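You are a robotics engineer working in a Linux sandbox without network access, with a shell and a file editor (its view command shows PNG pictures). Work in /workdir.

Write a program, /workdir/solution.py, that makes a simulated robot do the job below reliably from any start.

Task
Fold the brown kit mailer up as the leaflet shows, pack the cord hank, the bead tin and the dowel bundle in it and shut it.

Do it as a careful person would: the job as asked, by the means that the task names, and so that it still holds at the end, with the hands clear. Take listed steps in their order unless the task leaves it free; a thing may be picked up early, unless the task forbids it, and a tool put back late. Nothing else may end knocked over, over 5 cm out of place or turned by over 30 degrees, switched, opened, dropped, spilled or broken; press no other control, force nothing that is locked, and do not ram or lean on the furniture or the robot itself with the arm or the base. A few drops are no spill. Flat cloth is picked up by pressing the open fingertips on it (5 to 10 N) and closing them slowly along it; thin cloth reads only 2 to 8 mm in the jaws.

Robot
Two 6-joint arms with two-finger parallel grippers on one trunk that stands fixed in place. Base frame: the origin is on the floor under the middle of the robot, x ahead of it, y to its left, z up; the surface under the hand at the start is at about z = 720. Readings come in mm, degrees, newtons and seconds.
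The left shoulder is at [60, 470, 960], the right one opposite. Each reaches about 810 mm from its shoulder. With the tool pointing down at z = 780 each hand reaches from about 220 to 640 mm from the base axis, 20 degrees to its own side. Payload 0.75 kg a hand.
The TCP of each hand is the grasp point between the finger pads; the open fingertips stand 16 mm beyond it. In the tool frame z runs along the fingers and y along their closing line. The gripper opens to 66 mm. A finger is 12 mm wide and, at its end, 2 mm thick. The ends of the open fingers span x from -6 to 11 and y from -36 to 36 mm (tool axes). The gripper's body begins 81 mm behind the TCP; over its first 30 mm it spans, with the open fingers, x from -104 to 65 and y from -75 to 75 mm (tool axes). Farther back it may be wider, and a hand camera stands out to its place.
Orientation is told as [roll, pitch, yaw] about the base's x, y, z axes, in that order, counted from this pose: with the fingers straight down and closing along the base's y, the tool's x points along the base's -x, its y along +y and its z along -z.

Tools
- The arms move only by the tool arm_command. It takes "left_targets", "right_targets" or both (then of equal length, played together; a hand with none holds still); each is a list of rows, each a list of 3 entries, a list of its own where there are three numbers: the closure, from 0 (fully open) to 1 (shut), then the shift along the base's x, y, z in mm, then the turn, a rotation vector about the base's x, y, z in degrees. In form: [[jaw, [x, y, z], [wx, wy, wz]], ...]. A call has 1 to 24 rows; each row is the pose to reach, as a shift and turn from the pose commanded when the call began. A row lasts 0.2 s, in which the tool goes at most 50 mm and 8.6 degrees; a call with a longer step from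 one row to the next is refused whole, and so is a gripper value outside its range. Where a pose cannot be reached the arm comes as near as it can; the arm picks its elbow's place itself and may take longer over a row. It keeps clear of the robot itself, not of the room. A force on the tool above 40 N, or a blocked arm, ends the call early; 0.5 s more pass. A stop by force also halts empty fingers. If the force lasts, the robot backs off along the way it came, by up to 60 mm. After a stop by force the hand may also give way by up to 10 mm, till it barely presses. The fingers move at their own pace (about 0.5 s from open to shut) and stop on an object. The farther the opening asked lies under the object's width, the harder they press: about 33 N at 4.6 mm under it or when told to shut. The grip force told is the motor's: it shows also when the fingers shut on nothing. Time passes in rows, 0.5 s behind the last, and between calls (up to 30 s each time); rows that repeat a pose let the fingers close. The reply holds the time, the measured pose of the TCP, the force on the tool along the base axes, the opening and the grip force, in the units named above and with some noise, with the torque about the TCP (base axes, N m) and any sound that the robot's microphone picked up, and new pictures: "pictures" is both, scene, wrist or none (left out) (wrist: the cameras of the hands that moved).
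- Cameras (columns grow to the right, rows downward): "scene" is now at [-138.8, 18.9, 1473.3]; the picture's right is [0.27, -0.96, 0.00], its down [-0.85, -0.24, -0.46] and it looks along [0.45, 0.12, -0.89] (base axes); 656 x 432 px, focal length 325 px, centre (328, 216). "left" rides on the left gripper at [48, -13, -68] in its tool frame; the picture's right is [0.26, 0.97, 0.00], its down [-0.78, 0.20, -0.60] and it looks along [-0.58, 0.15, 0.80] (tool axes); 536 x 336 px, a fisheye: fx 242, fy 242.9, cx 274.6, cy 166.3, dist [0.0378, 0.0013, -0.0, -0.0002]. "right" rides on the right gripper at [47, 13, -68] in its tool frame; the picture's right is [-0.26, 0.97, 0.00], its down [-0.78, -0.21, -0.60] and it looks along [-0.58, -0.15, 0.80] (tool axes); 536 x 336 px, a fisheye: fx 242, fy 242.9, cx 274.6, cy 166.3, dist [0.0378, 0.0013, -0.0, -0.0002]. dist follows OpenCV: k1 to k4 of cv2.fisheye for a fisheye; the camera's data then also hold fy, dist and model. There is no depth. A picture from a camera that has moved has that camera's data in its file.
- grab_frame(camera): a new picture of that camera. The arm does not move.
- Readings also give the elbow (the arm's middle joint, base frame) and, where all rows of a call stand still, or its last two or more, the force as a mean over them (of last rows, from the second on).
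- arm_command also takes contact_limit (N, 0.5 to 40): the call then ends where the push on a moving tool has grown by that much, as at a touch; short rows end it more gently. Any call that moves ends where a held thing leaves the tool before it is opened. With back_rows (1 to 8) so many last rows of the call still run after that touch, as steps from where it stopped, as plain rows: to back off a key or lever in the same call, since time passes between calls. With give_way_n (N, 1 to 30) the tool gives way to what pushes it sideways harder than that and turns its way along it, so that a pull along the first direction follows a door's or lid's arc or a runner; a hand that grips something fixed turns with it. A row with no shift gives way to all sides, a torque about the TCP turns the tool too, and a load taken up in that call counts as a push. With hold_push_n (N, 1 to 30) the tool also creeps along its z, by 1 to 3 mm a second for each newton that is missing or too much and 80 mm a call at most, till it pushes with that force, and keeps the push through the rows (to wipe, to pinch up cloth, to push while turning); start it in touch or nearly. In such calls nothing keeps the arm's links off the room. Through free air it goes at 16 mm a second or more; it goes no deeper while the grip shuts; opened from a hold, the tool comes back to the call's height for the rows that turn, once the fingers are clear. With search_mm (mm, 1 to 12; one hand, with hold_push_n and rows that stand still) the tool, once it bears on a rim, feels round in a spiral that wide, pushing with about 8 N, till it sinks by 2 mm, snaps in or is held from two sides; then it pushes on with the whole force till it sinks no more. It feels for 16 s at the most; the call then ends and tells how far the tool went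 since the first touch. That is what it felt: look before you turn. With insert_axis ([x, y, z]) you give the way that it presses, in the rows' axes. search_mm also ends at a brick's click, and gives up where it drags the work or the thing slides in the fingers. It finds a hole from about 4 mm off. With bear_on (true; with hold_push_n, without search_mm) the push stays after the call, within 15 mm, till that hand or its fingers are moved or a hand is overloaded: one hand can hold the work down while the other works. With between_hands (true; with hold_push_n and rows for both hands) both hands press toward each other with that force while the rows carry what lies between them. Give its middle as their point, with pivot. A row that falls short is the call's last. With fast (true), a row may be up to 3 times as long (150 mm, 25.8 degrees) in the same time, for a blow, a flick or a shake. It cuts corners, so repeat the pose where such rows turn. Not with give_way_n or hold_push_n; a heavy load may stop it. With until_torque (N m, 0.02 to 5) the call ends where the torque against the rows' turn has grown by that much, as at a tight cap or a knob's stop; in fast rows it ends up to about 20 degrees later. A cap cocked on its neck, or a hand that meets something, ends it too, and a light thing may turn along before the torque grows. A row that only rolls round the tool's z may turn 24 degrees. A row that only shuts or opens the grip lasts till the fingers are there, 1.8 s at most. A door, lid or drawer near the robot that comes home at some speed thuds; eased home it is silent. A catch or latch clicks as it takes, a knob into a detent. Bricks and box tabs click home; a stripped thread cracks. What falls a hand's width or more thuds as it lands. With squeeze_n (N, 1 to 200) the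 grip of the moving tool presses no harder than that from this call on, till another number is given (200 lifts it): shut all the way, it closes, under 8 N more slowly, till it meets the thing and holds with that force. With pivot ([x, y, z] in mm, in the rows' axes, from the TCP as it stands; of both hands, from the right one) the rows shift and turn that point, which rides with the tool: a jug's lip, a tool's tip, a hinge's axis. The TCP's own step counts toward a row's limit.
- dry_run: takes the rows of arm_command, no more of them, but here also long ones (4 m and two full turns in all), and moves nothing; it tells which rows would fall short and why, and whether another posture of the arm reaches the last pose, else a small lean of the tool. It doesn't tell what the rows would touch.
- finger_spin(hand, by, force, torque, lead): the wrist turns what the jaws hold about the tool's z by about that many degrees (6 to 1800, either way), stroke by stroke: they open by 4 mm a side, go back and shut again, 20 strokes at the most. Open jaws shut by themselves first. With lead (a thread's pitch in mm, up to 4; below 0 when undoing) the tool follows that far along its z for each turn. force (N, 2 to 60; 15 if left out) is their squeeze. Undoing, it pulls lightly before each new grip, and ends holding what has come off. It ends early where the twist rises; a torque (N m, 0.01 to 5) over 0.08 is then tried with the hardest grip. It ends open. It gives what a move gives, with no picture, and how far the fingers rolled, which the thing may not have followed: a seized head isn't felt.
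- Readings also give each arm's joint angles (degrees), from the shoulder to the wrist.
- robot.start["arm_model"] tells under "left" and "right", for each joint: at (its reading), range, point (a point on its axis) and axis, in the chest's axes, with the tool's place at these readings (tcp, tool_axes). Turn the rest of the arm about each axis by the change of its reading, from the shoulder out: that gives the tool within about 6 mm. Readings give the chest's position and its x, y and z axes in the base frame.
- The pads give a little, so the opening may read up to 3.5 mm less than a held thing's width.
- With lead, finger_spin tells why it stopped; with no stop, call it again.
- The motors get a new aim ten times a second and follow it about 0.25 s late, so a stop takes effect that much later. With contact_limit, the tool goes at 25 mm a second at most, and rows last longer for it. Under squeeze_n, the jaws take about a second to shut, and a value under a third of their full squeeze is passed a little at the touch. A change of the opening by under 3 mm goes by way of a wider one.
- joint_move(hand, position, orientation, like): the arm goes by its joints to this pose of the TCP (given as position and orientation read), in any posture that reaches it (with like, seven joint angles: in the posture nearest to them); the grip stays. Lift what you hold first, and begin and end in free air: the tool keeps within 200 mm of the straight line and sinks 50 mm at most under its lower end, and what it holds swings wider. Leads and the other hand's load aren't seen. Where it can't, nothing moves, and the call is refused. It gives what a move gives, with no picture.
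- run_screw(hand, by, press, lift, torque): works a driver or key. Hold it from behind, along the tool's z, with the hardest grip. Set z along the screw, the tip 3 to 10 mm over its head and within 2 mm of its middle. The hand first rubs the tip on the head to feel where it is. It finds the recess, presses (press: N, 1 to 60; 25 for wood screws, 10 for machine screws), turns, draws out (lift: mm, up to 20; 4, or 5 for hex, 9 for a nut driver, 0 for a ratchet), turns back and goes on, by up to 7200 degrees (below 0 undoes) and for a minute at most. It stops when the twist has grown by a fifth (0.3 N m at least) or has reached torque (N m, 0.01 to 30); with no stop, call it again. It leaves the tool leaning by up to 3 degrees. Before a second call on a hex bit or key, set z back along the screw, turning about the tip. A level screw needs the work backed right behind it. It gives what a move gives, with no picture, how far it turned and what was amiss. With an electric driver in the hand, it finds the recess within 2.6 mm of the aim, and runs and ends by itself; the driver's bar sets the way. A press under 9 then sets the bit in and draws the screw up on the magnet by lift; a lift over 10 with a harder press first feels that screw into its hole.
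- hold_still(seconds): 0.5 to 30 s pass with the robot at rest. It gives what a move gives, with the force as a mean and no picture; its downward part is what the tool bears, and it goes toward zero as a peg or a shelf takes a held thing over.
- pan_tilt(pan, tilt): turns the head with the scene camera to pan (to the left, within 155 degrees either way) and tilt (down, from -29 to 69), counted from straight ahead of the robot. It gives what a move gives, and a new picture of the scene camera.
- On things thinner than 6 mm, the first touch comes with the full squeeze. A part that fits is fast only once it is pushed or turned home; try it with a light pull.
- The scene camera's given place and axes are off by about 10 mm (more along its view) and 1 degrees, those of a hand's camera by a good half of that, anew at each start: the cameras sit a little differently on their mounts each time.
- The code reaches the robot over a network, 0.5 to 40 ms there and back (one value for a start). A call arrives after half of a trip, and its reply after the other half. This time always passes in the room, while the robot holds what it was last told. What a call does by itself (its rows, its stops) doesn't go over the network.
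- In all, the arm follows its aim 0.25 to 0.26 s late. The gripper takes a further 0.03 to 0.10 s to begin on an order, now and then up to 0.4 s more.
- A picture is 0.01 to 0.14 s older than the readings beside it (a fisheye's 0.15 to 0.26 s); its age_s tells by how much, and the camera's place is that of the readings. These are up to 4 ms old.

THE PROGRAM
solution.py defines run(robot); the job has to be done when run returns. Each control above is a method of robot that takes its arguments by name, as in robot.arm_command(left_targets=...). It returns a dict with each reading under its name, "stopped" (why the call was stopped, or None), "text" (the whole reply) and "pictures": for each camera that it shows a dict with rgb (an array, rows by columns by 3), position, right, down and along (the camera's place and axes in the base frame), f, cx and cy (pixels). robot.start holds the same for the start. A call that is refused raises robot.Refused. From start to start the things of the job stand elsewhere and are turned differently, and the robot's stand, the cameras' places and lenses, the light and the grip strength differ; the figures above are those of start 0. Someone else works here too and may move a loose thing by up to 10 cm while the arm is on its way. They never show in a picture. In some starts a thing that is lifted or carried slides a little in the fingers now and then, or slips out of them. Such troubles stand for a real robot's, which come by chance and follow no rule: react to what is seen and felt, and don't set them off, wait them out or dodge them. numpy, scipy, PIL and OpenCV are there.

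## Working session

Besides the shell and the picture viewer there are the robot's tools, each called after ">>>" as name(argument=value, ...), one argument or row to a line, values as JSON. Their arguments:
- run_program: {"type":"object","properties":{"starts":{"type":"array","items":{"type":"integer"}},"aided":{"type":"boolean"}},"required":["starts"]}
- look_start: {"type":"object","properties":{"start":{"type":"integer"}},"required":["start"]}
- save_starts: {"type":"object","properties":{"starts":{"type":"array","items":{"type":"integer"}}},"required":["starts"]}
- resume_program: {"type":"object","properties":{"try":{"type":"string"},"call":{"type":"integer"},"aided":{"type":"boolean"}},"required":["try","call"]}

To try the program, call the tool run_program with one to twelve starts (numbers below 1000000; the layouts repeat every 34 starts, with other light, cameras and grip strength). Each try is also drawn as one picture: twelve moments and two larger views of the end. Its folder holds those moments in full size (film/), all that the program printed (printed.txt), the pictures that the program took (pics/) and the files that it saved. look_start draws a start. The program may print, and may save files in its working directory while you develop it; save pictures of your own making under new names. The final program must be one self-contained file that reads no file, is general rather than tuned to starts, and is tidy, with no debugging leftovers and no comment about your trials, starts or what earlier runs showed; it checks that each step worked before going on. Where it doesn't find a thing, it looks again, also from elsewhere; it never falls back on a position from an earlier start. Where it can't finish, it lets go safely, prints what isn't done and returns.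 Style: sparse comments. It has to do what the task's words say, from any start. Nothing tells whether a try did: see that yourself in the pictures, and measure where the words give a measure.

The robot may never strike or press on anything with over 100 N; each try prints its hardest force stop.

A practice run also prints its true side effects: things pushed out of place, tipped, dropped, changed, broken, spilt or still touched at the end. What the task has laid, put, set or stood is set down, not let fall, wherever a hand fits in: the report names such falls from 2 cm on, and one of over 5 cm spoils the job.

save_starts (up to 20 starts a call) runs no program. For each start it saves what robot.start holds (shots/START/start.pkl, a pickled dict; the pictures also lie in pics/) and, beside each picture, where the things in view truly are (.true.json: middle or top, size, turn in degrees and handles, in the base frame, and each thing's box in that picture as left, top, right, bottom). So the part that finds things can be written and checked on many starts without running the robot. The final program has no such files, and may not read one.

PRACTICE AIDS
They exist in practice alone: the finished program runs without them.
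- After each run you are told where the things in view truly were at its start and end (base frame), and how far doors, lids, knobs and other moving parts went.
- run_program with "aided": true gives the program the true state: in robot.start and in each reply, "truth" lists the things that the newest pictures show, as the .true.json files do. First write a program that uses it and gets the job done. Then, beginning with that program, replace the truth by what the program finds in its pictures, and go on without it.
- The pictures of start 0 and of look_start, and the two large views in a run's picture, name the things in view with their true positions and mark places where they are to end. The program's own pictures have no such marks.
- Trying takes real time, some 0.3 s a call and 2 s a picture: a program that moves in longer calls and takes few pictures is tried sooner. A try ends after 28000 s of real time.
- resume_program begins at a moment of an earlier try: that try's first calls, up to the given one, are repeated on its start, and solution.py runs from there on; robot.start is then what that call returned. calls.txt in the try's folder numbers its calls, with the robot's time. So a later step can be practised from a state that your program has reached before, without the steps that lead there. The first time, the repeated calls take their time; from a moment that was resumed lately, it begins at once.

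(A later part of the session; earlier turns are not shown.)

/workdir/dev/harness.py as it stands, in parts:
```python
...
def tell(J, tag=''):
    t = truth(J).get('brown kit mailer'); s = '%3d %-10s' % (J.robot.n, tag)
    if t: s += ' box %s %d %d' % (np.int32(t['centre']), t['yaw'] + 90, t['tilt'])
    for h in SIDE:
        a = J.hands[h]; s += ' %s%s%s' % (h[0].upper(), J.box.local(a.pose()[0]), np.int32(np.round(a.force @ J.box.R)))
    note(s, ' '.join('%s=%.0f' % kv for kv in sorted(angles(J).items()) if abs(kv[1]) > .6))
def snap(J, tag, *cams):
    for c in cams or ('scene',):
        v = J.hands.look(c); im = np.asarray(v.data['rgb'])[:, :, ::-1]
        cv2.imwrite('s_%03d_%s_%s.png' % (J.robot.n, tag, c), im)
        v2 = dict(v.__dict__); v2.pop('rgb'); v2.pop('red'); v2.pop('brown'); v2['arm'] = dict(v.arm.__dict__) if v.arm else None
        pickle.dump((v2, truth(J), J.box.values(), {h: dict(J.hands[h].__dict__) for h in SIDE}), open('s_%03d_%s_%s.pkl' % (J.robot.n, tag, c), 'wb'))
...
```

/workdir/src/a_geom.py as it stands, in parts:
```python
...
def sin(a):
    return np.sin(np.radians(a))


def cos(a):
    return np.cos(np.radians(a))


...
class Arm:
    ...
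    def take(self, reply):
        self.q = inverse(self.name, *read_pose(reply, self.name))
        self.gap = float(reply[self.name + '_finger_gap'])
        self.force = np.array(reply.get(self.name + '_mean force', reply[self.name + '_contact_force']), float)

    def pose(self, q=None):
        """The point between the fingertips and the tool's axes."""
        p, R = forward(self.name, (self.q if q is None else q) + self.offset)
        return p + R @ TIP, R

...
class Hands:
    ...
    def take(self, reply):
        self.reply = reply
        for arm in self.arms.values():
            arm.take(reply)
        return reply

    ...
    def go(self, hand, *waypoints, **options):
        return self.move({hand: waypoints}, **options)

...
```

```bash
cd /workdir && ls && cat mk.py && wc -l src/*.py dev/*.py && cat src/a_geom.py
```

```text
__pycache__
build.sh
dev
mk.py
pics
runs
shots
solution.py
src
start0
tmp
#!/usr/bin/env python3
import sys,glob,base64,zlib,pickle,py_compile
exp=sys.argv[1]; cp=sys.argv[2] if len(sys.argv)>2 else None
s=''.join(open(f).read() for f in sorted(glob.glob('/workdir/src/*.py')))+open('/workdir/dev/harness.py').read()
s+='RESUME=%r\n'%(base64.b64encode(zlib.compress(open(cp,'rb').read())).decode() if cp else None)
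if cp: print('resume at call',pickle.load(open(cp,'rb'))[0])
s+=open(f'/workdir/dev/{exp}.py').read()
open('/workdir/solution.py','w').write(s); py_compile.compile('/workdir/solution.py',doraise=True)
  235 src/a_geom.py
   81 src/b_view.py
  168 src/c_blank.py
   57 src/d_job.py
   57 dev/base.py
   24 dev/e1.py
   31 dev/e2.py
   40 dev/flatfit.py
   47 dev/hands.py
   60 dev/harness.py
   19 dev/x1.py
  819 total
"""Folds a roll-end mailer, packs three things in it and shuts it. Lengths in mm, angles in degrees."""
from collections import namedtuple

import cv2
import numpy as np
from scipy.optimize import least_squares
from scipy.spatial.transform import Rotation

SIDE = {'left': 1, 'right': -1}
OTHER = {'left': 'right', 'right': 'left'}
DOWN = np.diag([-1., 1., -1.])
UP = np.array([0., 0., 1.])
TABLE = 720.
CARD = 2.8


class Trouble(Exception):
    pass


# ---------------------------------------------------------------- geometry

def vec(*a):
    return np.array(a, float)


def unit(v):
    v = np.asarray(v, float)
    return v / np.linalg.norm(v, axis=-1, keepdims=True)


def turn(w):
    return cv2.Rodrigues(np.radians(np.asarray(w, float)))[0]


def turn_of(R):
    return Rotation.from_matrix(R).as_rotvec(degrees=True)


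def rx(a):
    return turn([a, 0, 0])


def ry(a):
    return turn([0, a, 0])


def rz(a):
    return turn([0, 0, a])


def sin(a):
    return np.sin(np.radians(a))


def cos(a):
    return np.cos(np.radians(a))


def atan2(y, x):
    return np.degrees(np.arctan2(y, x))


def wrap(a, period=360):
    return (a + period / 2) % period - period / 2


# ---------------------------------------------------------------- arms

JOINT_LOW = vec(-175, -104, 2, -175, 8, -175)
JOINT_HIGH = vec(175, 70, 178, 175, 126, 175)
DEAD_BAND = vec(.16, .66, .37, .26, .19, .26)
SAG = vec(0, .85, .3, 0, 0, 0)
STIFFNESS = vec(1., 4.6, 4., .9, 3., .2)  # N m per degree
TIP = vec(3.5, 0, 15.6)

# A waypoint: the point between the fingertips, the tool's axes, the opening and a force to exert there.
Way = namedtuple('Way', 'p R jaw push', defaults=(None, np.zeros(3)))


def shoulder(hand):
    return vec(60, 470 * SIDE[hand], 960)


def forward(hand, q):
    s = SIDE[hand]
    R = rz(-s * q[0]) @ ry(q[1])
    p = shoulder(hand) + R @ vec(60, 0, 300)
    R = R @ ry(q[2])
    p = p + 300 * R[:, 2]
    R = R @ rz(-s * q[3]) @ ry(q[4]) @ rz(-s * q[5])
    return p + 200 * R[:, 2], R


def inverse(hand, p, R):
    s = SIDE[hand]
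    w = p - 200 * R[:, 2] - shoulder(hand)
    upper, flat, d = np.hypot(60, 300), np.hypot(w[0], w[1]), np.linalg.norm(w)
    heading, rise = atan2(w[1], w[0]), atan2(flat, w[2])
    q1 = rise - np.degrees(np.arccos(min(1, (upper ** 2 + d * d - 9e4) / (2 * upper * d)))) - 11.31
    fore = rise + np.degrees(np.arccos(min(1, (9e4 + d * d - upper ** 2) / (600 * d))))
    M = (rz(heading) @ ry(fore)).T @ R
    return vec(-s * heading, q1, fore - q1, -s * atan2(M[1, 2], M[0, 2]),
               np.degrees(np.arccos(np.clip(M[2, 2], -1, 1))), -s * atan2(M[2, 1], -M[2, 0]))


def read_pose(reply, hand):
    R = Rotation.from_euler('xyz', reply[hand + '_orientation'], degrees=True).as_matrix() @ DOWN
    return np.array(reply[hand + '_position'], float), R


def camera_pose(picture):
    axes = np.array([picture['right'], picture['down'], picture['along']], float).T
    return np.array(picture['position'], float), Rotation.from_matrix(axes).as_matrix()


def subdivide(last, waypoints, step, swing):
    """Rows of waypoints, one for each hand, no longer than step and swing."""
    rows = []
    for points in waypoints:
        points = [b._replace(jaw=a.jaw) if b.jaw is None else b for a, b in zip(last, points)]
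        legs = [(a, b, turn_of(b.R @ a.R.T)) for a, b in zip(last, points)]
        n = int(np.ceil(max(max(np.linalg.norm(b.p - a.p) / step, np.linalg.norm(w) / swing, 1) for a, b, w in legs) - 1e-3))
        rows += [[Way(a.p + (b.p - a.p) * f, turn(w * f) @ a.R, a.jaw + (b.jaw - a.jaw) * f, a.push + (b.push - a.push) * f)
                  for a, b, w in legs] for f in np.arange(1, n + 1) / n]
        last = points
    return rows


class Arm:
    """One arm in true coordinates: undoes the joints' offsets, sag and friction."""

    def __init__(self, name, reply):
        self.name, self.side = name, SIDE[name]
        self.offset, self.mount, self.bias, self.lead = np.zeros(6), np.zeros(6), np.zeros(6), np.zeros(6)
        self.take(reply)
        self.sent = forward(name, self.q - SAG)
        self.aim = self.q.copy()
        self.jaw, self.push = self.gap, np.zeros(3)
        (p, R), (camera_p, camera_R) = read_pose(reply, name), camera_pose(reply['pictures'][name])
        self.seat = R.T @ (camera_p - p), R.T @ camera_R

    def take(self, reply):
        self.q = inverse(self.name, *read_pose(reply, self.name))
        self.gap = float(reply[self.name + '_finger_gap'])
        self.force = np.array(reply.get(self.name + '_mean force', reply[self.name + '_contact_force']), float)

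    def pose(self, q=None):
        """The point between the fingertips and the tool's axes."""
        p, R = forward(self.name, (self.q if q is None else q) + self.offset)
        return p + R @ TIP, R

    def joints(self, tip, R):
        return inverse(self.name, tip - R @ TIP, R) - self.offset

    def margin(self, tip, R):
        q = self.joints(tip, R)
        return min((q - JOINT_LOW).min(), (JOINT_HIGH - q).min())

    def jacobian(self, q):
        tip = self.pose(q)[0]
        return np.array([self.pose(q + step)[0] - tip for step in np.eye(6) * .01]) * 100

    def command(self, q, push):
        self.lead = np.clip(self.lead + (q - self.aim) / .12, -1, 1)
        self.aim, self.push = q, push
        strain = np.degrees(self.jacobian(q) @ push / 1000) / STIFFNESS if push.any() else 0
        return forward(self.name, q - SAG + self.bias + DEAD_BAND * self.lead + strain)

    def here(self):
        return Way(*self.pose(self.aim), self.jaw, self.push)


class Hands:
    def __init__(self, robot):
        self.robot, self.reply = robot, robot.start
        self.arms = {h: Arm(h, robot.start) for h in SIDE}

    def __getitem__(self, hand):
        return self.arms[hand]

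    def take(self, reply):
        self.reply = reply
        for arm in self.arms.values():
            arm.take(reply)
        return reply

    def move(self, paths, step=38., swing=7., rest=0, free=False, pictures='none', **options):
        """paths: hand -> waypoints (tip, axes, opening), as many for each hand. free: nothing is touched."""
        arms = [self[h] for h in paths]
        dense = subdivide([a.here() for a in arms], zip(*paths.values()), step, swing)
        dense += [dense[-1]] * rest
        for i, arm in enumerate(arms):
            if min(arm.margin(*points[i][:2]) for points in dense) < 0:
                raise Trouble("a place is out of the %s hand's reach" % arm.name)
            if free:
                arm.aim = arm.q.copy()
        rows = [[Way(*a.command(a.joints(w.p, w.R), w.push), w.jaw) for a, w in zip(arms, points)] for points in dense]
        done = self.send(arms, subdivide([Way(*a.sent, a.jaw) for a in arms], rows, 49.5, 8.5), pictures, options)
        if done and free:
            for arm in arms:
                arm.bias += .7 * np.clip(arm.aim - arm.q, -1, 1) * (np.abs(arm.lead) > .9)
        return done

    def send(self, arms, rows, pictures, options):
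        size = int(np.ceil(len(rows) / np.ceil(len(rows) / 24)))
        for first in range(0, len(rows), size):
            part = list(zip(*rows[first:first + size]))
            targets = {a.name + '_targets': [[float(np.clip(1 - jaw / 66, 0, 1)), (p - a.sent[0]).tolist(),
                                              turn_of(R @ a.sent[1].T).tolist()] for p, R, jaw, _ in mine]
                       for a, mine in zip(arms, part)}
            reply = self.take(self.robot.arm_command(
                **targets, pictures=pictures if first + size >= len(rows) else 'none', **options))
            broken = bool(reply['stopped']) or 'out of reach' in reply['text']
            for arm, mine in zip(arms, part):
                arm.sent, arm.jaw = mine[-1][:2], mine[-1][2]
                if broken:
                    arm.sent, arm.aim = read_pose(reply, arm.name), arm.q.copy()
                    arm.bias, arm.lead, arm.push = np.zeros(6), np.zeros(6), np.zeros(3)
            if broken:
                return False
        return True

    def go(self, hand, *waypoints, **options):
        return self.move({hand: waypoints}, **options)

    def settle(self, hands, within=.8, tries=3):
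        for _ in range(tries):
            off = [h for h in hands if np.linalg.norm(self[h].pose()[0] - self[h].pose(self[h].aim)[0]) > within]
            if not off:
                break
            self.move({h: [self[h].here()] for h in off}, free=True)

    def look(self, camera):
        return View(self.robot.grab_frame(camera=camera)['pictures'][camera], self.arms.get(camera))
```

```bash
cd /workdir && cat src/b_view.py src/c_blank.py
```

```text
# ---------------------------------------------------------------- pictures

def sample(image, px):
    px = np.asarray(px, np.float32)
    return cv2.remap(image, px[..., 0], px[..., 1], cv2.INTER_LINEAR, borderMode=cv2.BORDER_REPLICATE)


class View:
    def __init__(self, picture, arm=None):
        self.data, self.arm = picture, arm
        self.rgb = cv2.GaussianBlur(np.asarray(picture['rgb'], np.float32), (0, 0), .6)
        self.red = np.ascontiguousarray(self.rgb[..., 0])
        self.brown = self.rgb @ np.float32([1, -.75, -.25])
        self.p, self.R = camera_pose(picture)
        if arm:
            self.seat, self.gap = arm.seat, arm.gap
            R = self.R @ arm.seat[1].T
            self.q = inverse(arm.name, self.p - R @ arm.seat[0], R)
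            self.p, self.R = self.placed(arm.offset, arm.mount)

    def seated(self, mount):
        return self.seat[0] + mount[3:], turn(mount[:3]) @ self.seat[1]

    def placed(self, offset, mount):
        p, R = forward(self.arm.name, self.q + offset)
        seat_p, seat_R = self.seated(mount)
        return p + R @ seat_p, R @ seat_R

    def project(self, points, pose=None):
        p, R = pose or (self.p, self.R)
        X, c = (points - p) @ R, self.data
        if 'dist' in c:
            r = np.maximum(np.hypot(X[..., 0], X[..., 1]), 1e-9)
            t, k = np.arctan2(r, X[..., 2]), c['dist']
            t2 = t * t
            scale = t * (1 + t2 * (k[0] + t2 * (k[1] + t2 * (k[2] + t2 * k[3])))) / r
        else:
            scale = 1 / np.maximum(X[..., 2], 1e-6)
        return np.stack([c['f'] * scale * X[..., 0] + c['cx'], c.get('fy', c['f']) * scale * X[..., 1] + c['cy']], -1)

    def inside(self, px, border=4):
        h, w = self.red.shape
        ok = (px[..., 0] > border) & (px[..., 0] < w - 1 - border) & (px[..., 1] > border) & (px[..., 1] < h - 1 - border)
        if 'dist' in self.data:
            ok &= np.hypot(px[..., 0] - self.data['cx'], px[..., 1] - self.data['cy']) < 262
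        return ok

    def plan(self, xs, ys, z):
        """The picture laid flat on a level plane, and where it shows that plane."""
        X, Y = np.meshgrid(xs, ys, indexing='ij')
        px = self.project(np.stack([X, Y, np.full_like(X, z)], -1))
        return sample(self.rgb, px), self.inside(px)

    def across(self, points, along, outward, pose=None):
        """Pixels of edge points and their outward normals in the picture."""
        px = self.project(points, pose)
        t = self.project(points + .5 * along, pose) - px
        n = unit(np.stack([t[:, 1], -t[:, 0]], 1) + 1e-12)
        return px, n * np.sign(((self.project(points + .5 * outward, pose) - px) * n).sum(1))[:, None]


def steps(image, px, n, reach):
    """How much the picture falls outward, every half pixel within reach."""
    s = np.arange(-reach - 1, reach + 1.01, .5)
    line = sample(image, px[:, None] + s[None, :, None] * n[:, None])
    return s[2:-2], line[:, :-4] - line[:, 4:], line[:, :-4]


def peaks(s, score):
    k, i = np.clip(score.argmax(1), 1, len(s) - 2), np.arange(len(score))
    a, b, c = score[i, k - 1], score[i, k], score[i, k + 1]
    return s[k] + .5 * np.clip(.5 * (a - c) / np.minimum(a - 2 * b + c, -1e-6), -1, 1), (i, k)


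def card_map(rgb, seen):
    """1 on card, -1 on the table, 0 where it is neither."""
    tint = (rgb @ np.float32([1, -.75, -.25])) / (rgb.mean(-1) + 12)
    bright = rgb[..., 0] > .4 * np.percentile(rgb[..., 0][seen & (tint > .05)], 75) if (seen & (tint > .05)).any() else seen
    return np.float32(((tint > .05) & (tint < .5) & bright) * 1. - ((tint < -.03) & (rgb[..., 1] > .95 * rgb[..., 2]))) * seen


# ---------------------------------------------------------------- the flat blank
# Box frame: origin under the base's middle, x toward the lid, y to the left.

RIM = [(269, 0), (269, 58), (266, 69), (259, 76), (250, 79), (217.5, 79), (217.5, 83.5), (211, 83.5), (192, 132),
       (159, 132), (135, 116), (122, 105), (116, 94), None, (109, 92), (108, 114), (93, 139), (61, 139), None,
       (55, 141), (55, 151), (51, 151), (48, 213), (40, 213), None, (15, 213), (0, 213), (-15, 213), None, (-40, 213),
       (-48, 213), (-51, 151), (-55, 151), (-55, 141), None, (-61, 139), (-93, 139), (-108, 114), (-109, 92),
       (-111, 88), (-111, 20)]
SLOTS = [(39, 85), (17, 85), (17, 89), (39, 89), None, (-17, 85), (-39, 85), (-39, 89), (-17, 89)]
OUTLINE = np.array([p for p in RIM if p] + [(p[0], -p[1]) for p in RIM[::-1] if p], float)


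def rim_points(line, spacing=5.):
    points, normals = [], []
    for a, b in zip(line, line[1:]):
        if a and b and np.hypot(b[0] - a[0], b[1] - a[1]) > 6:
            a, b = vec(*a), vec(*b)
            t, n = unit(b - a), max(1, int(np.linalg.norm(b - a) / spacing))
            for f in (np.arange(n) + .5) / n:
                p = a + 1.5 * t + (b - a - 3 * t) * f
                points += [(p[0], p[1], CARD), (p[0], -p[1], CARD)]
                normals += [(t[1], -t[0], 0), (t[1], t[0], 0)]
    return np.array(points), np.array(normals)


BLANK = rim_points(RIM + [None] + SLOTS)


class Frame:
    def __init__(self, x, y, yaw):
        self.x, self.y, self.yaw = x, y, yaw
        self.origin, self.R = vec(x, y, TABLE), rz(yaw)

    def __call__(self, *p):
        return self.origin + np.asarray(p[0] if len(p) == 1 else p, float) @ self.R.T

    def local(self, p):
        return (p - self.origin) @ self.R

    def values(self):
        return vec(self.x, self.y, self.yaw)


def search_blank(view, near, reach, yaws, scales=(1.,), cell=4.):
    """The place where the blank's shape best covers what looks like card."""
    span = int(300 / cell)
    grid = np.arange(-span - int(reach / cell), span + int(reach / cell) + 1) * cell
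    seen = card_map(*view.plan(near[0] + grid, near[1] + grid, TABLE + CARD))
    best = (-np.inf,)
    for yaw in yaws:
        for scale in scales:
            shape = np.zeros((2 * span + 1,) * 2, np.uint8)
            corners = (OUTLINE @ rz(yaw)[:2, :2].T * scale / cell + span)[:, ::-1]
            cv2.fillPoly(shape, [np.int32(corners * 16)], 1, shift=4)
            band = cv2.dilate(shape, np.ones((13, 13))) - cv2.erode(shape, np.ones((13, 13)))
            weight = np.float32(band * (2. * shape - 1) + .25 * shape)
            score = cv2.matchTemplate(seen, weight, cv2.TM_CCORR) / np.abs(weight).sum()
            i, j = np.unravel_index(score.argmax(), score.shape)
            if score[i, j] > best[0]:
                best = score[i, j], Frame(near[0] + grid[i + span], near[1] + grid[j + span], yaw), scale
    return best


def blank_edges(view, frame, pose, reach):
    """Points of the blank's rim, the pixels where they are found and the normals there."""
    points, out = frame(BLANK[0]), BLANK[1] @ frame.R.T
    points[:, 2] -= CARD / 2 * (((pose[0] - points) * out).sum(1) > 0)
    px, n = view.across(points, np.cross(out, UP), out, pose)
    s, tint, _ = steps(view.brown, px, n, reach)
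    _, fall, level = steps(view.red, px, n, reach)
    off, at = peaks(s, tint if reach > 3 else np.where(tint > 2, fall, 0))
    ok = view.inside(px) & (tint[at] > 5) & (level[at] - fall[at] > .3 * level[at])
    return frame.local(points[ok]), (px + off[:, None] * n)[ok], n[ok]


def edge_misses(view, frame, pose, edges):
    return ((view.project(frame(edges[0]), pose) - edges[1]) * edges[2]).sum(1)


def fit_camera(view, frame, pose, reaches=(18, 12, 8, 5, 3, 3)):
    """Moves the camera till the blank fits its picture; gives the pose and the edges that fit."""
    def moved(x):
        return pose[0] + x[3:], turn(x[:3]) @ pose[1]
    x = np.zeros(6)
    for reach in reaches:
        edges = blank_edges(view, frame, moved(x), reach)
        x = least_squares(lambda x: np.r_[edge_misses(view, frame, moved(x), edges) * 6 / reach, x[:3] / 4, x[3:] / 15],
                          x, loss='cauchy', max_nfev=12).x
    good = np.abs(edge_misses(view, frame, moved(x), edges)) < 1.2
    return moved(x), tuple(e[good] for e in edges), good.mean() if len(good) else 0.


def match_blank(view, frame):
    """Where a hand's camera stands in the box frame, or None."""
    _, found, scale = search_blank(view, frame.origin, 88, frame.yaw + np.arange(-12, 13, 3), (.9, .95, 1, 1.05, 1.1))
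    back = frame.R @ found.R.T
    guess = frame.origin + back @ (view.p - found.origin) / scale, back @ view.R
    fits = [fit_camera(view, frame, pose) for pose in (guess, (view.p, view.R))]
    (p, R), edges, share = max(fits, key=lambda f: len(f[1][0]))
    return (frame.local(p), frame.R.T @ R) if len(edges[0]) > 70 and share > .65 else None


# ---------------------------------------------------------------- calibration

def finger_edges(gap):
    """Outline of the fingertips in the tool frame: points, directions, outward directions."""
    lines = [((7.3, -.4, 15.6), (-.2, -.4, 15.6), (0, 0, 1), 5), ((-1.9, -.2, 13.6), (-13.4, 2.7, -20), (-1, 0, 0), 10),
             ((8.7, 1.8, 13.6), (14.3, 10.2, -10), (1, 0, 0), 10)]
    rows = []
    for s in (1, -1):
        for a, b, out, count in lines:
            a, b = (vec(p[0], s * (gap / 2 + p[1]), p[2]) for p in (a, b))
            rows += [(a + (b - a) * f, unit(b - a), out) for f in np.linspace(0, 1, count)]
    return tuple(np.array(column, float) for column in zip(*rows))


def match_fingers(views):
    """The fingertips' edges in pictures taken with the same opening."""
    view = views[0]
    image = np.mean([np.log(v.rgb.mean(-1) + 8) for v in views], 0)
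    points, along, out = finger_edges(view.gap)
    p, R = view.seat
    px, n = view.across(points, along, out, view.seat)
    grid = np.arange(-15, 15.1, 1.25)
    shifts = np.stack(np.meshgrid(grid, grid, grid), -1).reshape(-1, 3)
    px = view.project(points[None] - shifts[:, None], view.seat)
    x = shifts[np.minimum(sample(image, px + 2.5 * n) - sample(image, px - 2.5 * n), .7).sum(1).argmax()]
    for reach in (5, 3, 3):
        px, n = view.across(points, along, out, (p + x, R))
        s, fall, _ = steps(np.exp(image), px, n, reach)
        off, at = peaks(s, -fall)
        ok = fall[at] < -8
        edges = points[ok], (px + off[:, None] * n)[ok], n[ok]
        x = least_squares(lambda x: ((view.project(edges[0], (p + x, R)) - edges[1]) * edges[2]).sum(1), x, loss='cauchy').x
    return view, edges, x


def solve_calibration(hands, frame, matches, fingers):
    """Joint offsets, camera mounts and the blank's place, from all pictures at once."""
    spread = np.r_[np.tile(np.r_[1.5, 1, 1, 3, 2, 3, [.7] * 3, [6] * 3], 2), 30, 30, 5]
    start = np.r_[np.zeros(24), frame.values()]
    part = {'left': slice(0, 12), 'right': slice(12, 24)}
    marks = np.array([(x, y, z) for x in (-40, 40) for y in (-40, 40) for z in (0, 120)], float)

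    def misses(x):
        box, out = Frame(*x[24:]), []
        for view, (p, R) in matches:
            mine = x[part[view.arm.name]]
            told_p, told_R = view.placed(mine[:6], mine[6:])
            out.append((box.local(told_p + marks @ told_R.T) - p - marks @ R.T).ravel())
        return np.array(out)

    def residual(x):
        out = [misses(x).ravel() / 1.7, (x - start) / spread]
        for view, edges, _ in fingers:
            pose = view.seated(x[part[view.arm.name]][6:])
            out.append(((view.project(edges[0], pose) - edges[1]) * edges[2]).sum(1) / 1.5)
        return np.concatenate(out)

    x = start.copy()
    for view, _, shift in fingers:
        x[part[view.arm.name]][9:] = shift
    x = least_squares(residual, x, x_scale=spread, loss='soft_l1').x
    for h in SIDE:
        hands[h].offset, hands[h].mount = x[part[h]][:6], x[part[h]][6:]
    return Frame(*x[24:]), np.sqrt((misses(x) ** 2).mean(1))
```

```bash
cd /workdir && cat src/d_job.py dev/harness.py dev/x1.py && cat runs/008_start14/out.txt && ls runs/008_start14
```

```text
# ---------------------------------------------------------------- the job

def attitude(side, lean=0., pitch=0., roll=0.):
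    """Tool axes in the box frame. lean: fingers toward the box's middle; pitch: fingers toward the lid."""
    return rx(-side * lean) @ ry(-pitch) @ rz(-side * roll) @ DOWN


class Job:
    def __init__(self, robot):
        self.robot, self.hands = robot, Hands(robot)
        self.box = None

    def pose(self, hand, at, lean=0., pitch=0., roll=0., jaw=None, push=(0, 0, 0)):
        """A waypoint from box coordinates whose y counts toward that hand's side."""
        s = SIDE[hand]
        return Way(self.box(at[0], s * at[1], at[2]), self.box.R @ attitude(s, lean, pitch, roll), jaw,
                   self.box.R @ vec(push[0], s * push[1], push[2]))

    def rest(self, hands=SIDE, jaw=None):
        self.hands.move({h: [Way(vec(330, 330 * SIDE[h], 950), DOWN, jaw)] for h in hands}, free=True)

    def find_blank(self):
        self.rest(jaw=66)
        for pan, tilt in ((0, 58), (15, 64), (-15, 52)):
            reply = self.hands.take(self.robot.pan_tilt(pan=pan, tilt=tilt))
            self.scene = View(reply['pictures']['scene'])
            score, self.box, _ = search_blank(self.scene, (330, 0), 280, np.arange(-60, 61, 3))
            if score > .4:
                return
        raise Trouble('the flat mailer is not to be seen')

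    def calibrate(self):
        stations = [((0, 130, 150), 30, -10, 0), ((-10, 125, 90), 50, 0, 0), ((40, 130, 120), 15, 0, 90),
                    ((100, 120, 130), 20, 10, 120), ((10, 170, 70), 25, 20, 70), ((-20, 110, 110), 10, -15, 30)]
        views, matches = {h: [] for h in SIDE}, []
        for at, lean, pitch, roll in stations:
            paths = {}
            for h in SIDE:
                for out in range(0, 200, 15):
                    tip, R = self.pose(h, at, lean, pitch, roll)[:2]
                    tip = tip + out * unit(vec(-.3, SIDE[h], 0))
                    tip[0] += max(0, 215 - (tip - 150 * R[:, 2])[0])
                    if self.hands[h].margin(tip, R) > 6:
                        paths[h] = [Way(tip, R, 66)]
                        break
            self.hands.move(paths, rest=1, free=True, pictures='wrist')
            for h in paths:
                view = View(self.hands.reply['pictures'][h], self.hands[h])
                views[h].append(view)
                found = match_blank(view, self.box)
                if found:
                    matches.append((view, found))
        fingers = [match_fingers(views[h]) for h in SIDE]
        self.box, misses = solve_calibration(self.hands, self.box, matches, fingers)
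        note('calibrated', self.box.values(), misses, [(self.hands[h].offset, self.hands[h].mount) for h in SIDE])


import pickle, base64, zlib, traceback
np.set_printoptions(precision=1, suppress=True, linewidth=200)
def note(*a):
    with open('out.txt', 'a') as f: print(*a, file=f)
def short(n):
    n = n.replace('brown kit mailer', '').strip()
    return {'front wall':'F','back wall':'B','lid':'Lid','tuck flap':'Tuck'}.get(n) or n.replace('left ','l').replace('right ','r').replace('front ear','FE').replace('back ear','BE').replace('outer wall','O').replace('wall top','T').replace('inner wall','I').replace('lid wing','W')
class Spy:
    def __init__(s, robot, n=0):
        s._r, s.start, s.Refused, s.n, s.log, s.last = robot, robot.start, robot.Refused, n, [], robot.start
    def __getattr__(s, k):
        def call(**kw):
            r = getattr(s._r, k)(**kw); s.n += 1; s.last = dict(s.last, **r)
            s.log.append((s.n, k, kw, {a: b for a, b in r.items() if a != 'pictures'}))
            ex = [l for l in r['text'].split('\n') if not l.startswith(('left_','right_','chest','head','clock','right joints','left joints','stops so far','taken'))]
            if ex: note('   !!', s.n, ex)
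            return r
        return call
def truth(J):
    return {t['name']: t for t in J.robot.last.get('truth') or []}
def angles(J):
    return {short(n): t['now'] for n, t in truth(J).items() if 'now' in t}
def true_box(J):
    t = truth(J).get('brown kit mailer')
    return None if t is None else vec(t['centre'][0], t['centre'][1], t['yaw'] + 90)
def tell(J, tag=''):
    t = truth(J).get('brown kit mailer'); s = '%3d %-10s' % (J.robot.n, tag)
    if t: s += ' box %s %d %d' % (np.int32(t['centre']), t['yaw'] + 90, t['tilt'])
    for h in SIDE:
        a = J.hands[h]; s += ' %s%s%s' % (h[0].upper(), J.box.local(a.pose()[0]), np.int32(np.round(a.force @ J.box.R)))
    note(s, ' '.join('%s=%.0f' % kv for kv in sorted(angles(J).items()) if abs(kv[1]) > .6))
def snap(J, tag, *cams):
    for c in cams or ('scene',):
        v = J.hands.look(c); im = np.asarray(v.data['rgb'])[:, :, ::-1]
        cv2.imwrite('s_%03d_%s_%s.png' % (J.robot.n, tag, c), im)
        v2 = dict(v.__dict__); v2.pop('rgb'); v2.pop('red'); v2.pop('brown'); v2['arm'] = dict(v.arm.__dict__) if v.arm else None
        pickle.dump((v2, truth(J), J.box.values(), {h: dict(J.hands[h].__dict__) for h in SIDE}), open('s_%03d_%s_%s.pkl' % (J.robot.n, tag, c), 'wb'))
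def plain(o):
    if isinstance(o, Frame): return ('FRAME', o.values())
    return o
def checkpoint(J, tag):
    st = {k: plain(v) for k, v in J.__dict__.items() if k not in ('robot', 'hands', 'scene')}
    pickle.dump((J.robot.n, st, {h: J.hands[h].__dict__ for h in SIDE}), open('cp_%s.pkl' % tag, 'wb'))
    note('== checkpoint', tag, 'call', J.robot.n, 'clock', J.robot.last['clock'])
def begin(robot):
    if RESUME:
        arms = pickle.loads(zlib.decompress(base64.b64decode(RESUME)))[2]; robot.start['pictures'] = {h: dict(position=[0,0,0],right=[1,0,0],down=[0,1,0],along=[0,0,1]) for h in SIDE}
    J = Job(Spy(robot))
    if RESUME:
        J.robot.n, st, arms = pickle.loads(zlib.decompress(base64.b64decode(RESUME)))
        J.__dict__.update({k: Frame(*v[1]) if isinstance(v, tuple) and len(v) == 2 and isinstance(v[0], str) and v[0] == 'FRAME' else v for k, v in st.items()})
        for h in SIDE: J.hands[h].__dict__.update(arms[h])
    return J
def run(robot):
    J = begin(robot)
    try: main(J)
    except Exception: note(traceback.format_exc())
    pickle.dump(J.robot.log, open('log.pkl', 'wb'))
def main(J):
    H=J.hands; P=J.pose
    J.find_blank(); J.calibrate(); tell(J,'cal')
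    H.move({h:[P(h,(0,140,100),35,jaw=0)] for h in SIDE},free=True); H.settle(SIDE); tell(J,'ready')
    checkpoint(J,'cal')
    h='left'
    H.go(h,P(h,(-10,-10,14),40),free=True); tell(J,'hover')
    H.go(h,P(h,(-10,-10,3),40),P(h,(-10,-10,3),40,push=(0,0,-15)),step=4); tell(J,'hold')
    checkpoint(J,'hold')
    h='right'
    H.go(h,P(h,(-77,150,40),45),P(h,(-77,148,8),45),free=True); tell(J,'above')
    H.go(h,P(h,(-77,148,0),45),step=4); tell(J,'down')
    for v,f in ((143,0),(139,0),(139,2),(139,4)): H.go(h,P(h,(-77,v,0),45,push=(0,-f,0)),step=3); tell(J,'push%d'%v)
    snap(J,'edge','right','left')
    for v,z,f in ((139,3,4),(139,6,4),(137,12,2),(125,18,0),(110,22,0),(95,25,0),(88,25,0)):
        H.go(h,P(h,(-77,v,z),45,push=(0,-f,0)),step=3); tell(J,'lift')
    H.go(h,P(h,(-77,150,60),45),step=10); tell(J,'off')
    H.take(J.robot.hold_still(seconds=10)); tell(J,'wait')
    snap(J,'end','right')
calibrated [351.4  16.7  -0.6] [0.8 0.6 0.8 0.5 1.4 1.  0.9 1.1 1.2 1.3 0.8 0.8] [(array([-2.4,  0.3, -0.6,  3.1,  1.4,  1.8]), array([ 0.2, -0.6, -0.6, -6.1,  3.4,  8.9])), (array([ 0. ,  0.5, -0.4, -1.1, -1.1,  2. ]), array([ 0.2,  0.1,  0.1, -5. , -3.7,  1.8]))]
  8 cal        box [343  16 721] -1 0 L[ -3.5 117.5 111.4][-8  6  1] R[   0.  -110.3  100.2][-7 -8  1] 
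 12 ready      box [343  16 721] -1 0 L[  1.2 138.5 101.6][ 5 -3 -3] R[  -0.9 -139.3  100.5][ 8  5 -4] 
== checkpoint cal call 12 clock 23.4
 13 hover      box [343  16 721] -1 0 L[-10.8  -7.9  14.1][-3  5  5] R[  -1.1 -139.1  100.5][ 6  3 -3] 
 14 hold       box [344  15 721] -1 0 L[ -8.2 -10.7   3.9][-4  5 22] R[  -1.2 -139.2  100.6][ 6  4 -3] 
== checkpoint hold call 14 clock 26.3
 15 above      box [344  15 721] -1 0 L[ -8.2 -10.8   3.9][-3  5 21] R[ -76.8 -147.1    8.2][-2 -3  6] 
 16 down       box [344  15 721] -1 0 L[ -8.1 -10.8   3.9][-3  4 20] R[ -77.  -146.9    1.5][-4 -4  9] 
 17 push143    box [344  15 721] -1 0 L[ -8.2 -10.7   3.8][-2  5 20] R[ -75.  -144.7    1.5][ -7 -14  18] 
 18 push139    box [344  15 721] -1 0 L[ -8.1 -10.7   3.8][-2  4 20] R[ -73.5 -142.3    1.4][ -9 -15  17] 
 19 push139    box [344  15 721] -1 0 L[ -8.2 -10.7   3.8][-2  4 22] R[ -72.7 -140.6    1.4][ -5 -10  10] 
 20 push139    box [344  15 721] -1 0 L[ -8.1 -10.7   3.8][-2  4 21] R[ -72.6 -139.1    1.5][ -6 -13  10] 
 23 lift       box [344  15 721] -1 0 L[ -8.2 -10.8   3.8][-3  4 22] R[ -72.8 -139.4    2.4][  4  -2 -10] rFE=1
 24 lift       box [344  15 721] -1 0 L[ -8.2 -10.8   3.8][-3  5 22] R[ -72.8 -138.8    7. ][  4  -1 -10] rFE=6
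 25 lift       box [344  15 721] -1 0 L[ -8.2 -10.8   3.8][-2  4 21] R[ -74.1 -138.4   10.5][ 3  0 -9] rFE=9
 26 lift       box [344  15 721] -1 0 L[ -8.2 -10.8   3.8][-2  5 21] R[ -75.4 -124.7   18.1][-1 -2 -8] 
 27 lift       box [344  15 721] -1 0 L[ -8.2 -10.8   3.8][-3  4 20] R[ -76.1 -111.    21.4][-1 -2 -7] 
 28 lift       box [344  15 721] -1 0 L[ -8.2 -10.8   3.8][-2  4 21] R[-75.  -95.6  25.5][-3 -5  3] 
 29 lift       box [344  15 721] -1 0 L[ -8.1 -10.8   3.9][-2  4 20] R[-75.4 -88.8  24.9][-3 -6  3] 
 30 off        box [344  15 721] -1 0 L[ -8.1 -10.9   3.9][-2  2 21] R[ -75.5 -150.9   59. ][ 5  5 -6] 
 31 wait       box [344  15 721] -1 0 L[ -8.1 -10.9   3.9][-2  4 21] R[ -76.1 -151.3   60.2][ 3  3 -6] 
calls.txt
cp_cal.pkl
cp_hold.pkl
film
film.png
log.pkl
out.txt
pics
printed.txt
s_021_edge_right.pkl
s_021_edge_right.png
s_022_edge_left.pkl
s_022_edge_left.png
s_032_end_right.pkl
s_032_end_right.png
solution.py
```

```bash
cd /workdir && ls tmp pics start0 start0/pics shots/14 shots/14/pics; cat shots/14/pics/000_scene.true.json | head -c 6000; cat runs/008_start14/printed.txt | head -c 3000
```

```text
pics:

shots/14:
pics
start.pkl

shots/14/pics:
000_left.json
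000_left.png
000_left.true.json
000_right.json
000_right.png
000_right.true.json
000_scene.json
000_scene.png
000_scene.true.json

start0:
pics

start0/pics:
000_left.json
000_left.png
000_right.json
000_right.png
000_scene.json
000_scene.png

tmp:
a.jpg
b.jpg
fits.pkl
parts.py
rect.py
sheet0.jpg
sheet1.jpg
sheet2.jpg
sum.py
t1.py
t10.py
t11.py
t12.py
t13.py
t14.py
t15.py
t2.py
t3.py
t4.py
t5.py
t6.py
t7.py
t8.py
t9.py
und.py
{"time_s": 0.0, "things": [{"name": "brown kit mailer", "centre": [343.0, 16.0, 721.0], "size": [186.0, 108.0, 3.0], "yaw": -91.0, "tilt": 0, "foot_top_z": [720.0, 723.0], "box": [236, 272, 311, 322]}, {"name": "cord hank", "centre": [587.0, 211.0, 730.0], "size": [84.0, 41.0, 20.0], "yaw": -115.0, "tilt": 0, "foot_top_z": [720.0, 740.0], "box": [183, 230, 212, 246]}, {"name": "brown kit mailer inside", "top": [347.0, 16.0, 723.0], "size": [142.0, 81.0], "yaw": -91.0}, {"name": "bead tin", "centre": [462.0, 215.0, 730.0], "size": [44.0, 44.0, 20.0], "yaw": 17.0, "tilt": 0, "foot_top_z": [720.0, 740.0], "box": [185, 263, 204, 281]}, {"name": "dowel bundle", "centre": [479.0, -205.0, 728.0], "size": [110.0, 25.0, 17.0], "yaw": -31.0, "tilt": 0, "foot_top_z": [720.0, 737.0], "box": [331, 224, 348, 256]}, {"name": "brown kit mailer right back ear", "centre": [423.0, -99.0, 721.0], "handles": [[418.0, -118.0, 721.0]], "moves": "turns", "axis": [-1.0, 0.02, 0.0], "pivot": [425.0, -76.0, 721.0], "now": 0.0, "shut_open": [90.0, 0.0], "box": [299, 255, 319, 271]}, {"name": "brown kit mailer right outer wall", "centre": [341.0, -107.0, 721.0], "moves": "turns", "axis": [-1.0, 0.02, 0.0], "pivot": [341.0, -77.0, 721.0], "now": -0.0, "shut_open": [90.0, 0.0], "box": [304, 267, 333, 307]}, {"name": "brown kit mailer right wall top", "centre": [340.0, -139.0, 721.0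], "moves": "turns", "axis": [-1.0, 0.02, 0.0], "pivot": [340.0, -135.0, 721.0], "now": 0.0, "shut_open": [90.0, 0.0], "box": [324, 268, 335, 301]}, {"name": "brown kit mailer right inner wall", "centre": [339.0, -171.0, 721.0], "handles": [[339.0, -192.0, 721.0]], "moves": "turns", "axis": [-1.0, 0.02, 0.0], "pivot": [340.0, -142.0, 721.0], "now": 0.0, "shut_open": [90.0, 0.0], "box": [327, 265, 355, 301]}, {"name": "brown kit mailer right lid wing", "centre": [506.0, -91.0, 721.0], "handles": [[517.0, -111.0, 721.0]], "moves": "turns", "axis": [-1.0, 0.02, 0.0], "pivot": [504.0, -70.0, 721.0], "now": 0.0, "shut_open": [90.0, 0.0], "box": [292, 231, 310, 255]}, {"name": "brown kit mailer back wall", "centre": [427.0, 14.0, 721.0], "moves": "turns", "axis": [-0.02, -1.0, 0.0], "pivot": [397.0, 15.0, 721.0], "now": -0.0, "shut_open": [90.0, 0.0], "box": [236, 256, 303, 284]}, {"name": "brown kit mailer right front ear", "centre": [259.0, -96.0, 721.0], "handles": [[263.0, -114.0, 721.0]], "moves": "turns", "axis": [-1.0, 0.02, 0.0], "pivot": [258.0, -72.0, 721.0], "now": -0.0, "shut_open": [90.0, 0.0], "box": [310, 304, 332, 327]}, {"name": "brown kit mailer left wall top", "centre": [347.0, 171.0, 721.0], "moves": "turns", "axis": [1.0, -0.02, 0.0], "pivot": [347.0, 167.0, 721.0], "now": 0.0, "shut_open": [90.0, 0.0], "box": [210, 290, 213, 326]}, {"name": "brown kit mailer left inner wall", "centre": [347.0, 202.0, 721.0], "handles": [[348.0, 223.0, 721.0]], "moves": "turns", "axis": [1.0, -0.02, 0.0], "pivot": [347.0, 174.0, 721.0], "now": 0.0, "shut_open": [90.0, 0.0], "box": [185, 290, 211, 330]}, {"name": "brown kit mailer left outer wall", "centre": [346.0, 138.0, 721.0], "moves": "turns", "axis": [1.0, -0.02, 0.0], "pivot": [345.0, 109.0, 721.0], "now": -0.0, "shut_open":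 [90.0, 0.0], "box": [212, 284, 237, 327]}, {"name": "brown kit mailer lid", "centre": [508.0, 12.0, 721.0], "moves": "turns", "axis": [-0.02, -1.0, 0.0], "pivot": [455.0, 13.0, 721.0], "now": -0.0, "shut_open": [90.0, 0.0], "box": [238, 230, 297, 266]}]}
```

View /workdir/runs/008_start14/film.png

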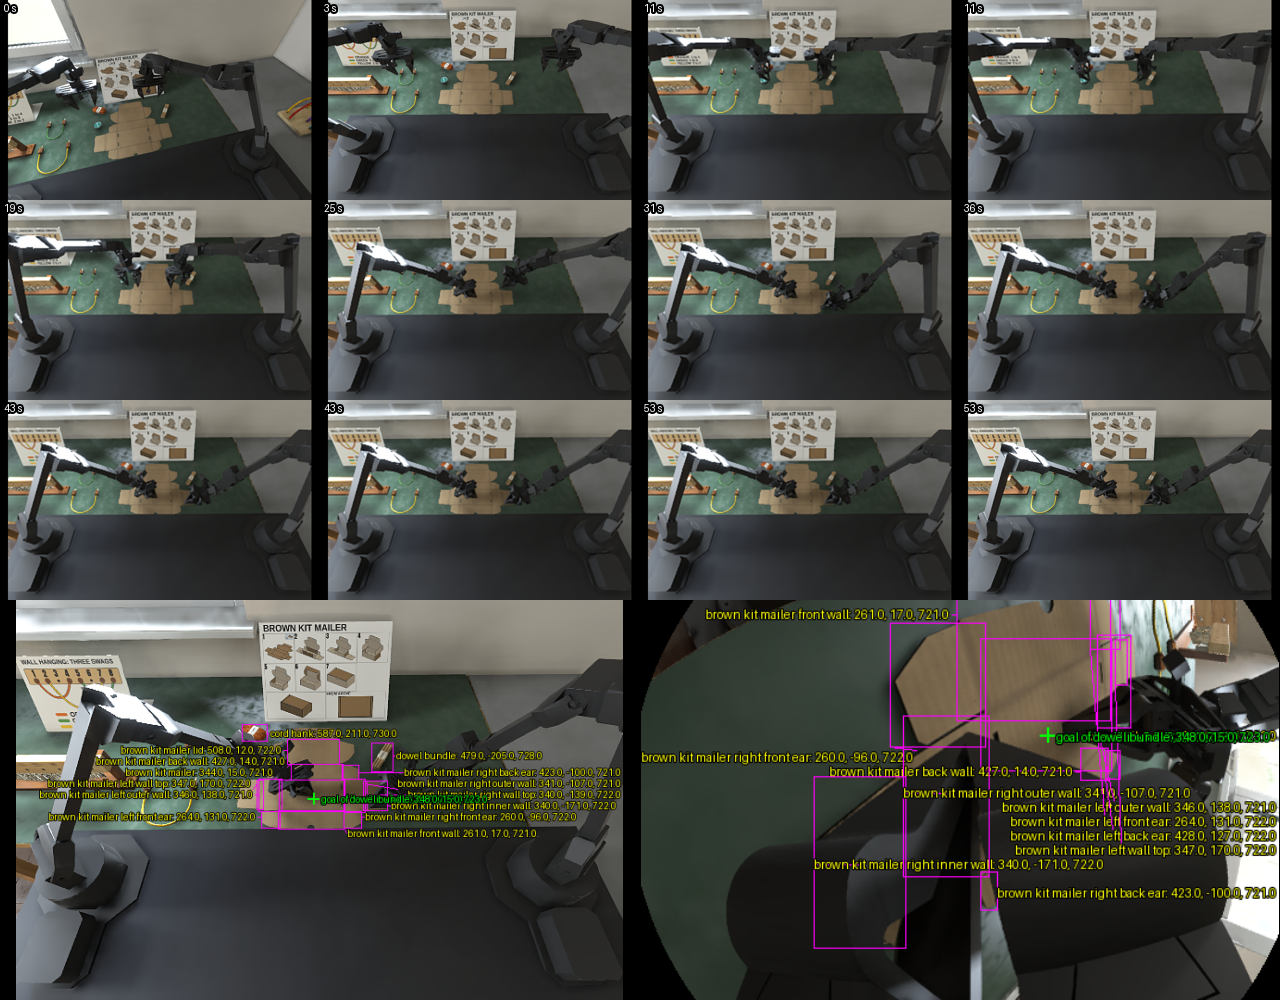

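```bash
cd /workdir && cat > dev/x2.py <<'E'
def F(J,h,at,lean,pitch=0,roll=0,jaw=30,push=(0,0,0)):
    w=J.pose(h,at,lean,pitch,roll,jaw,push); y=w.R[:,1]*np.sign(w.R[2,1])
    return w._replace(p=w.p+y*jaw/2)
def main(J):
    H=J.hands; P=J.pose; h='right'
    # A: one finger, pressed on the table, pushed in harder and harder
    H.go(h,F(J,h,(-77,150,40),45),F(J,h,(-77,146,8),45),free=True); tell(J,'above')
    H.go(h,F(J,h,(-77,146,0),45),F(J,h,(-77,146,0),45,push=(0,0,-3)),step=4); tell(J,'down')
    for v,f in ((139,2),(139,5),(139,8),(139,11)): H.go(h,F(J,h,(-77,v,0),45,push=(0,-f,-3)),step=3); tell(J,'A%d'%f)
    snap(J,'edgeA','right')
    for a in (3,6,10,15,20,30,40,50,60):
        H.go(h,F(J,h,(-77,90+49*cos(a),1+49*sin(a)),45,push=(0,-5*cos(a),-5*sin(a))),step=3); tell(J,'arc%d'%a)
    snap(J,'arcA','right')
    H.go(h,F(J,h,(-77,150,50),45),step=10); tell(J,'off')
    H.take(J.robot.hold_still(seconds=5)); tell(J,'wait')
    # B: steep finger on the back ear
    L=20
    H.go(h,F(J,h,(77,150,40),L),F(J,h,(77,146,8),L),free=True); tell(J,'above')
    H.go(h,F(J,h,(77,146,0),L),F(J,h,(77,146,0),L,push=(0,0,-3)),step=4); tell(J,'down')
    for v,f in ((139,2),(139,5),(139,8),(139,11)): H.go(h,F(J,h,(77,v,0),L,push=(0,-f,-3)),step=3); tell(J,'B%d'%f)
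    for a in (3,6,10,15,20,30,40):
        H.go(h,F(J,h,(77,90+49*cos(a),1+49*sin(a)),L,push=(0,-5*cos(a),-5*sin(a))),step=3); tell(J,'arc%d'%a)
    H.go(h,F(J,h,(77,150,50),45),step=10); tell(J,'off')
    H.take(J.robot.hold_still(seconds=5)); tell(J,'wait')
E
./mk.py x2 runs/008_start14/cp_hold.pkl
```

```text
resume at call 14
```

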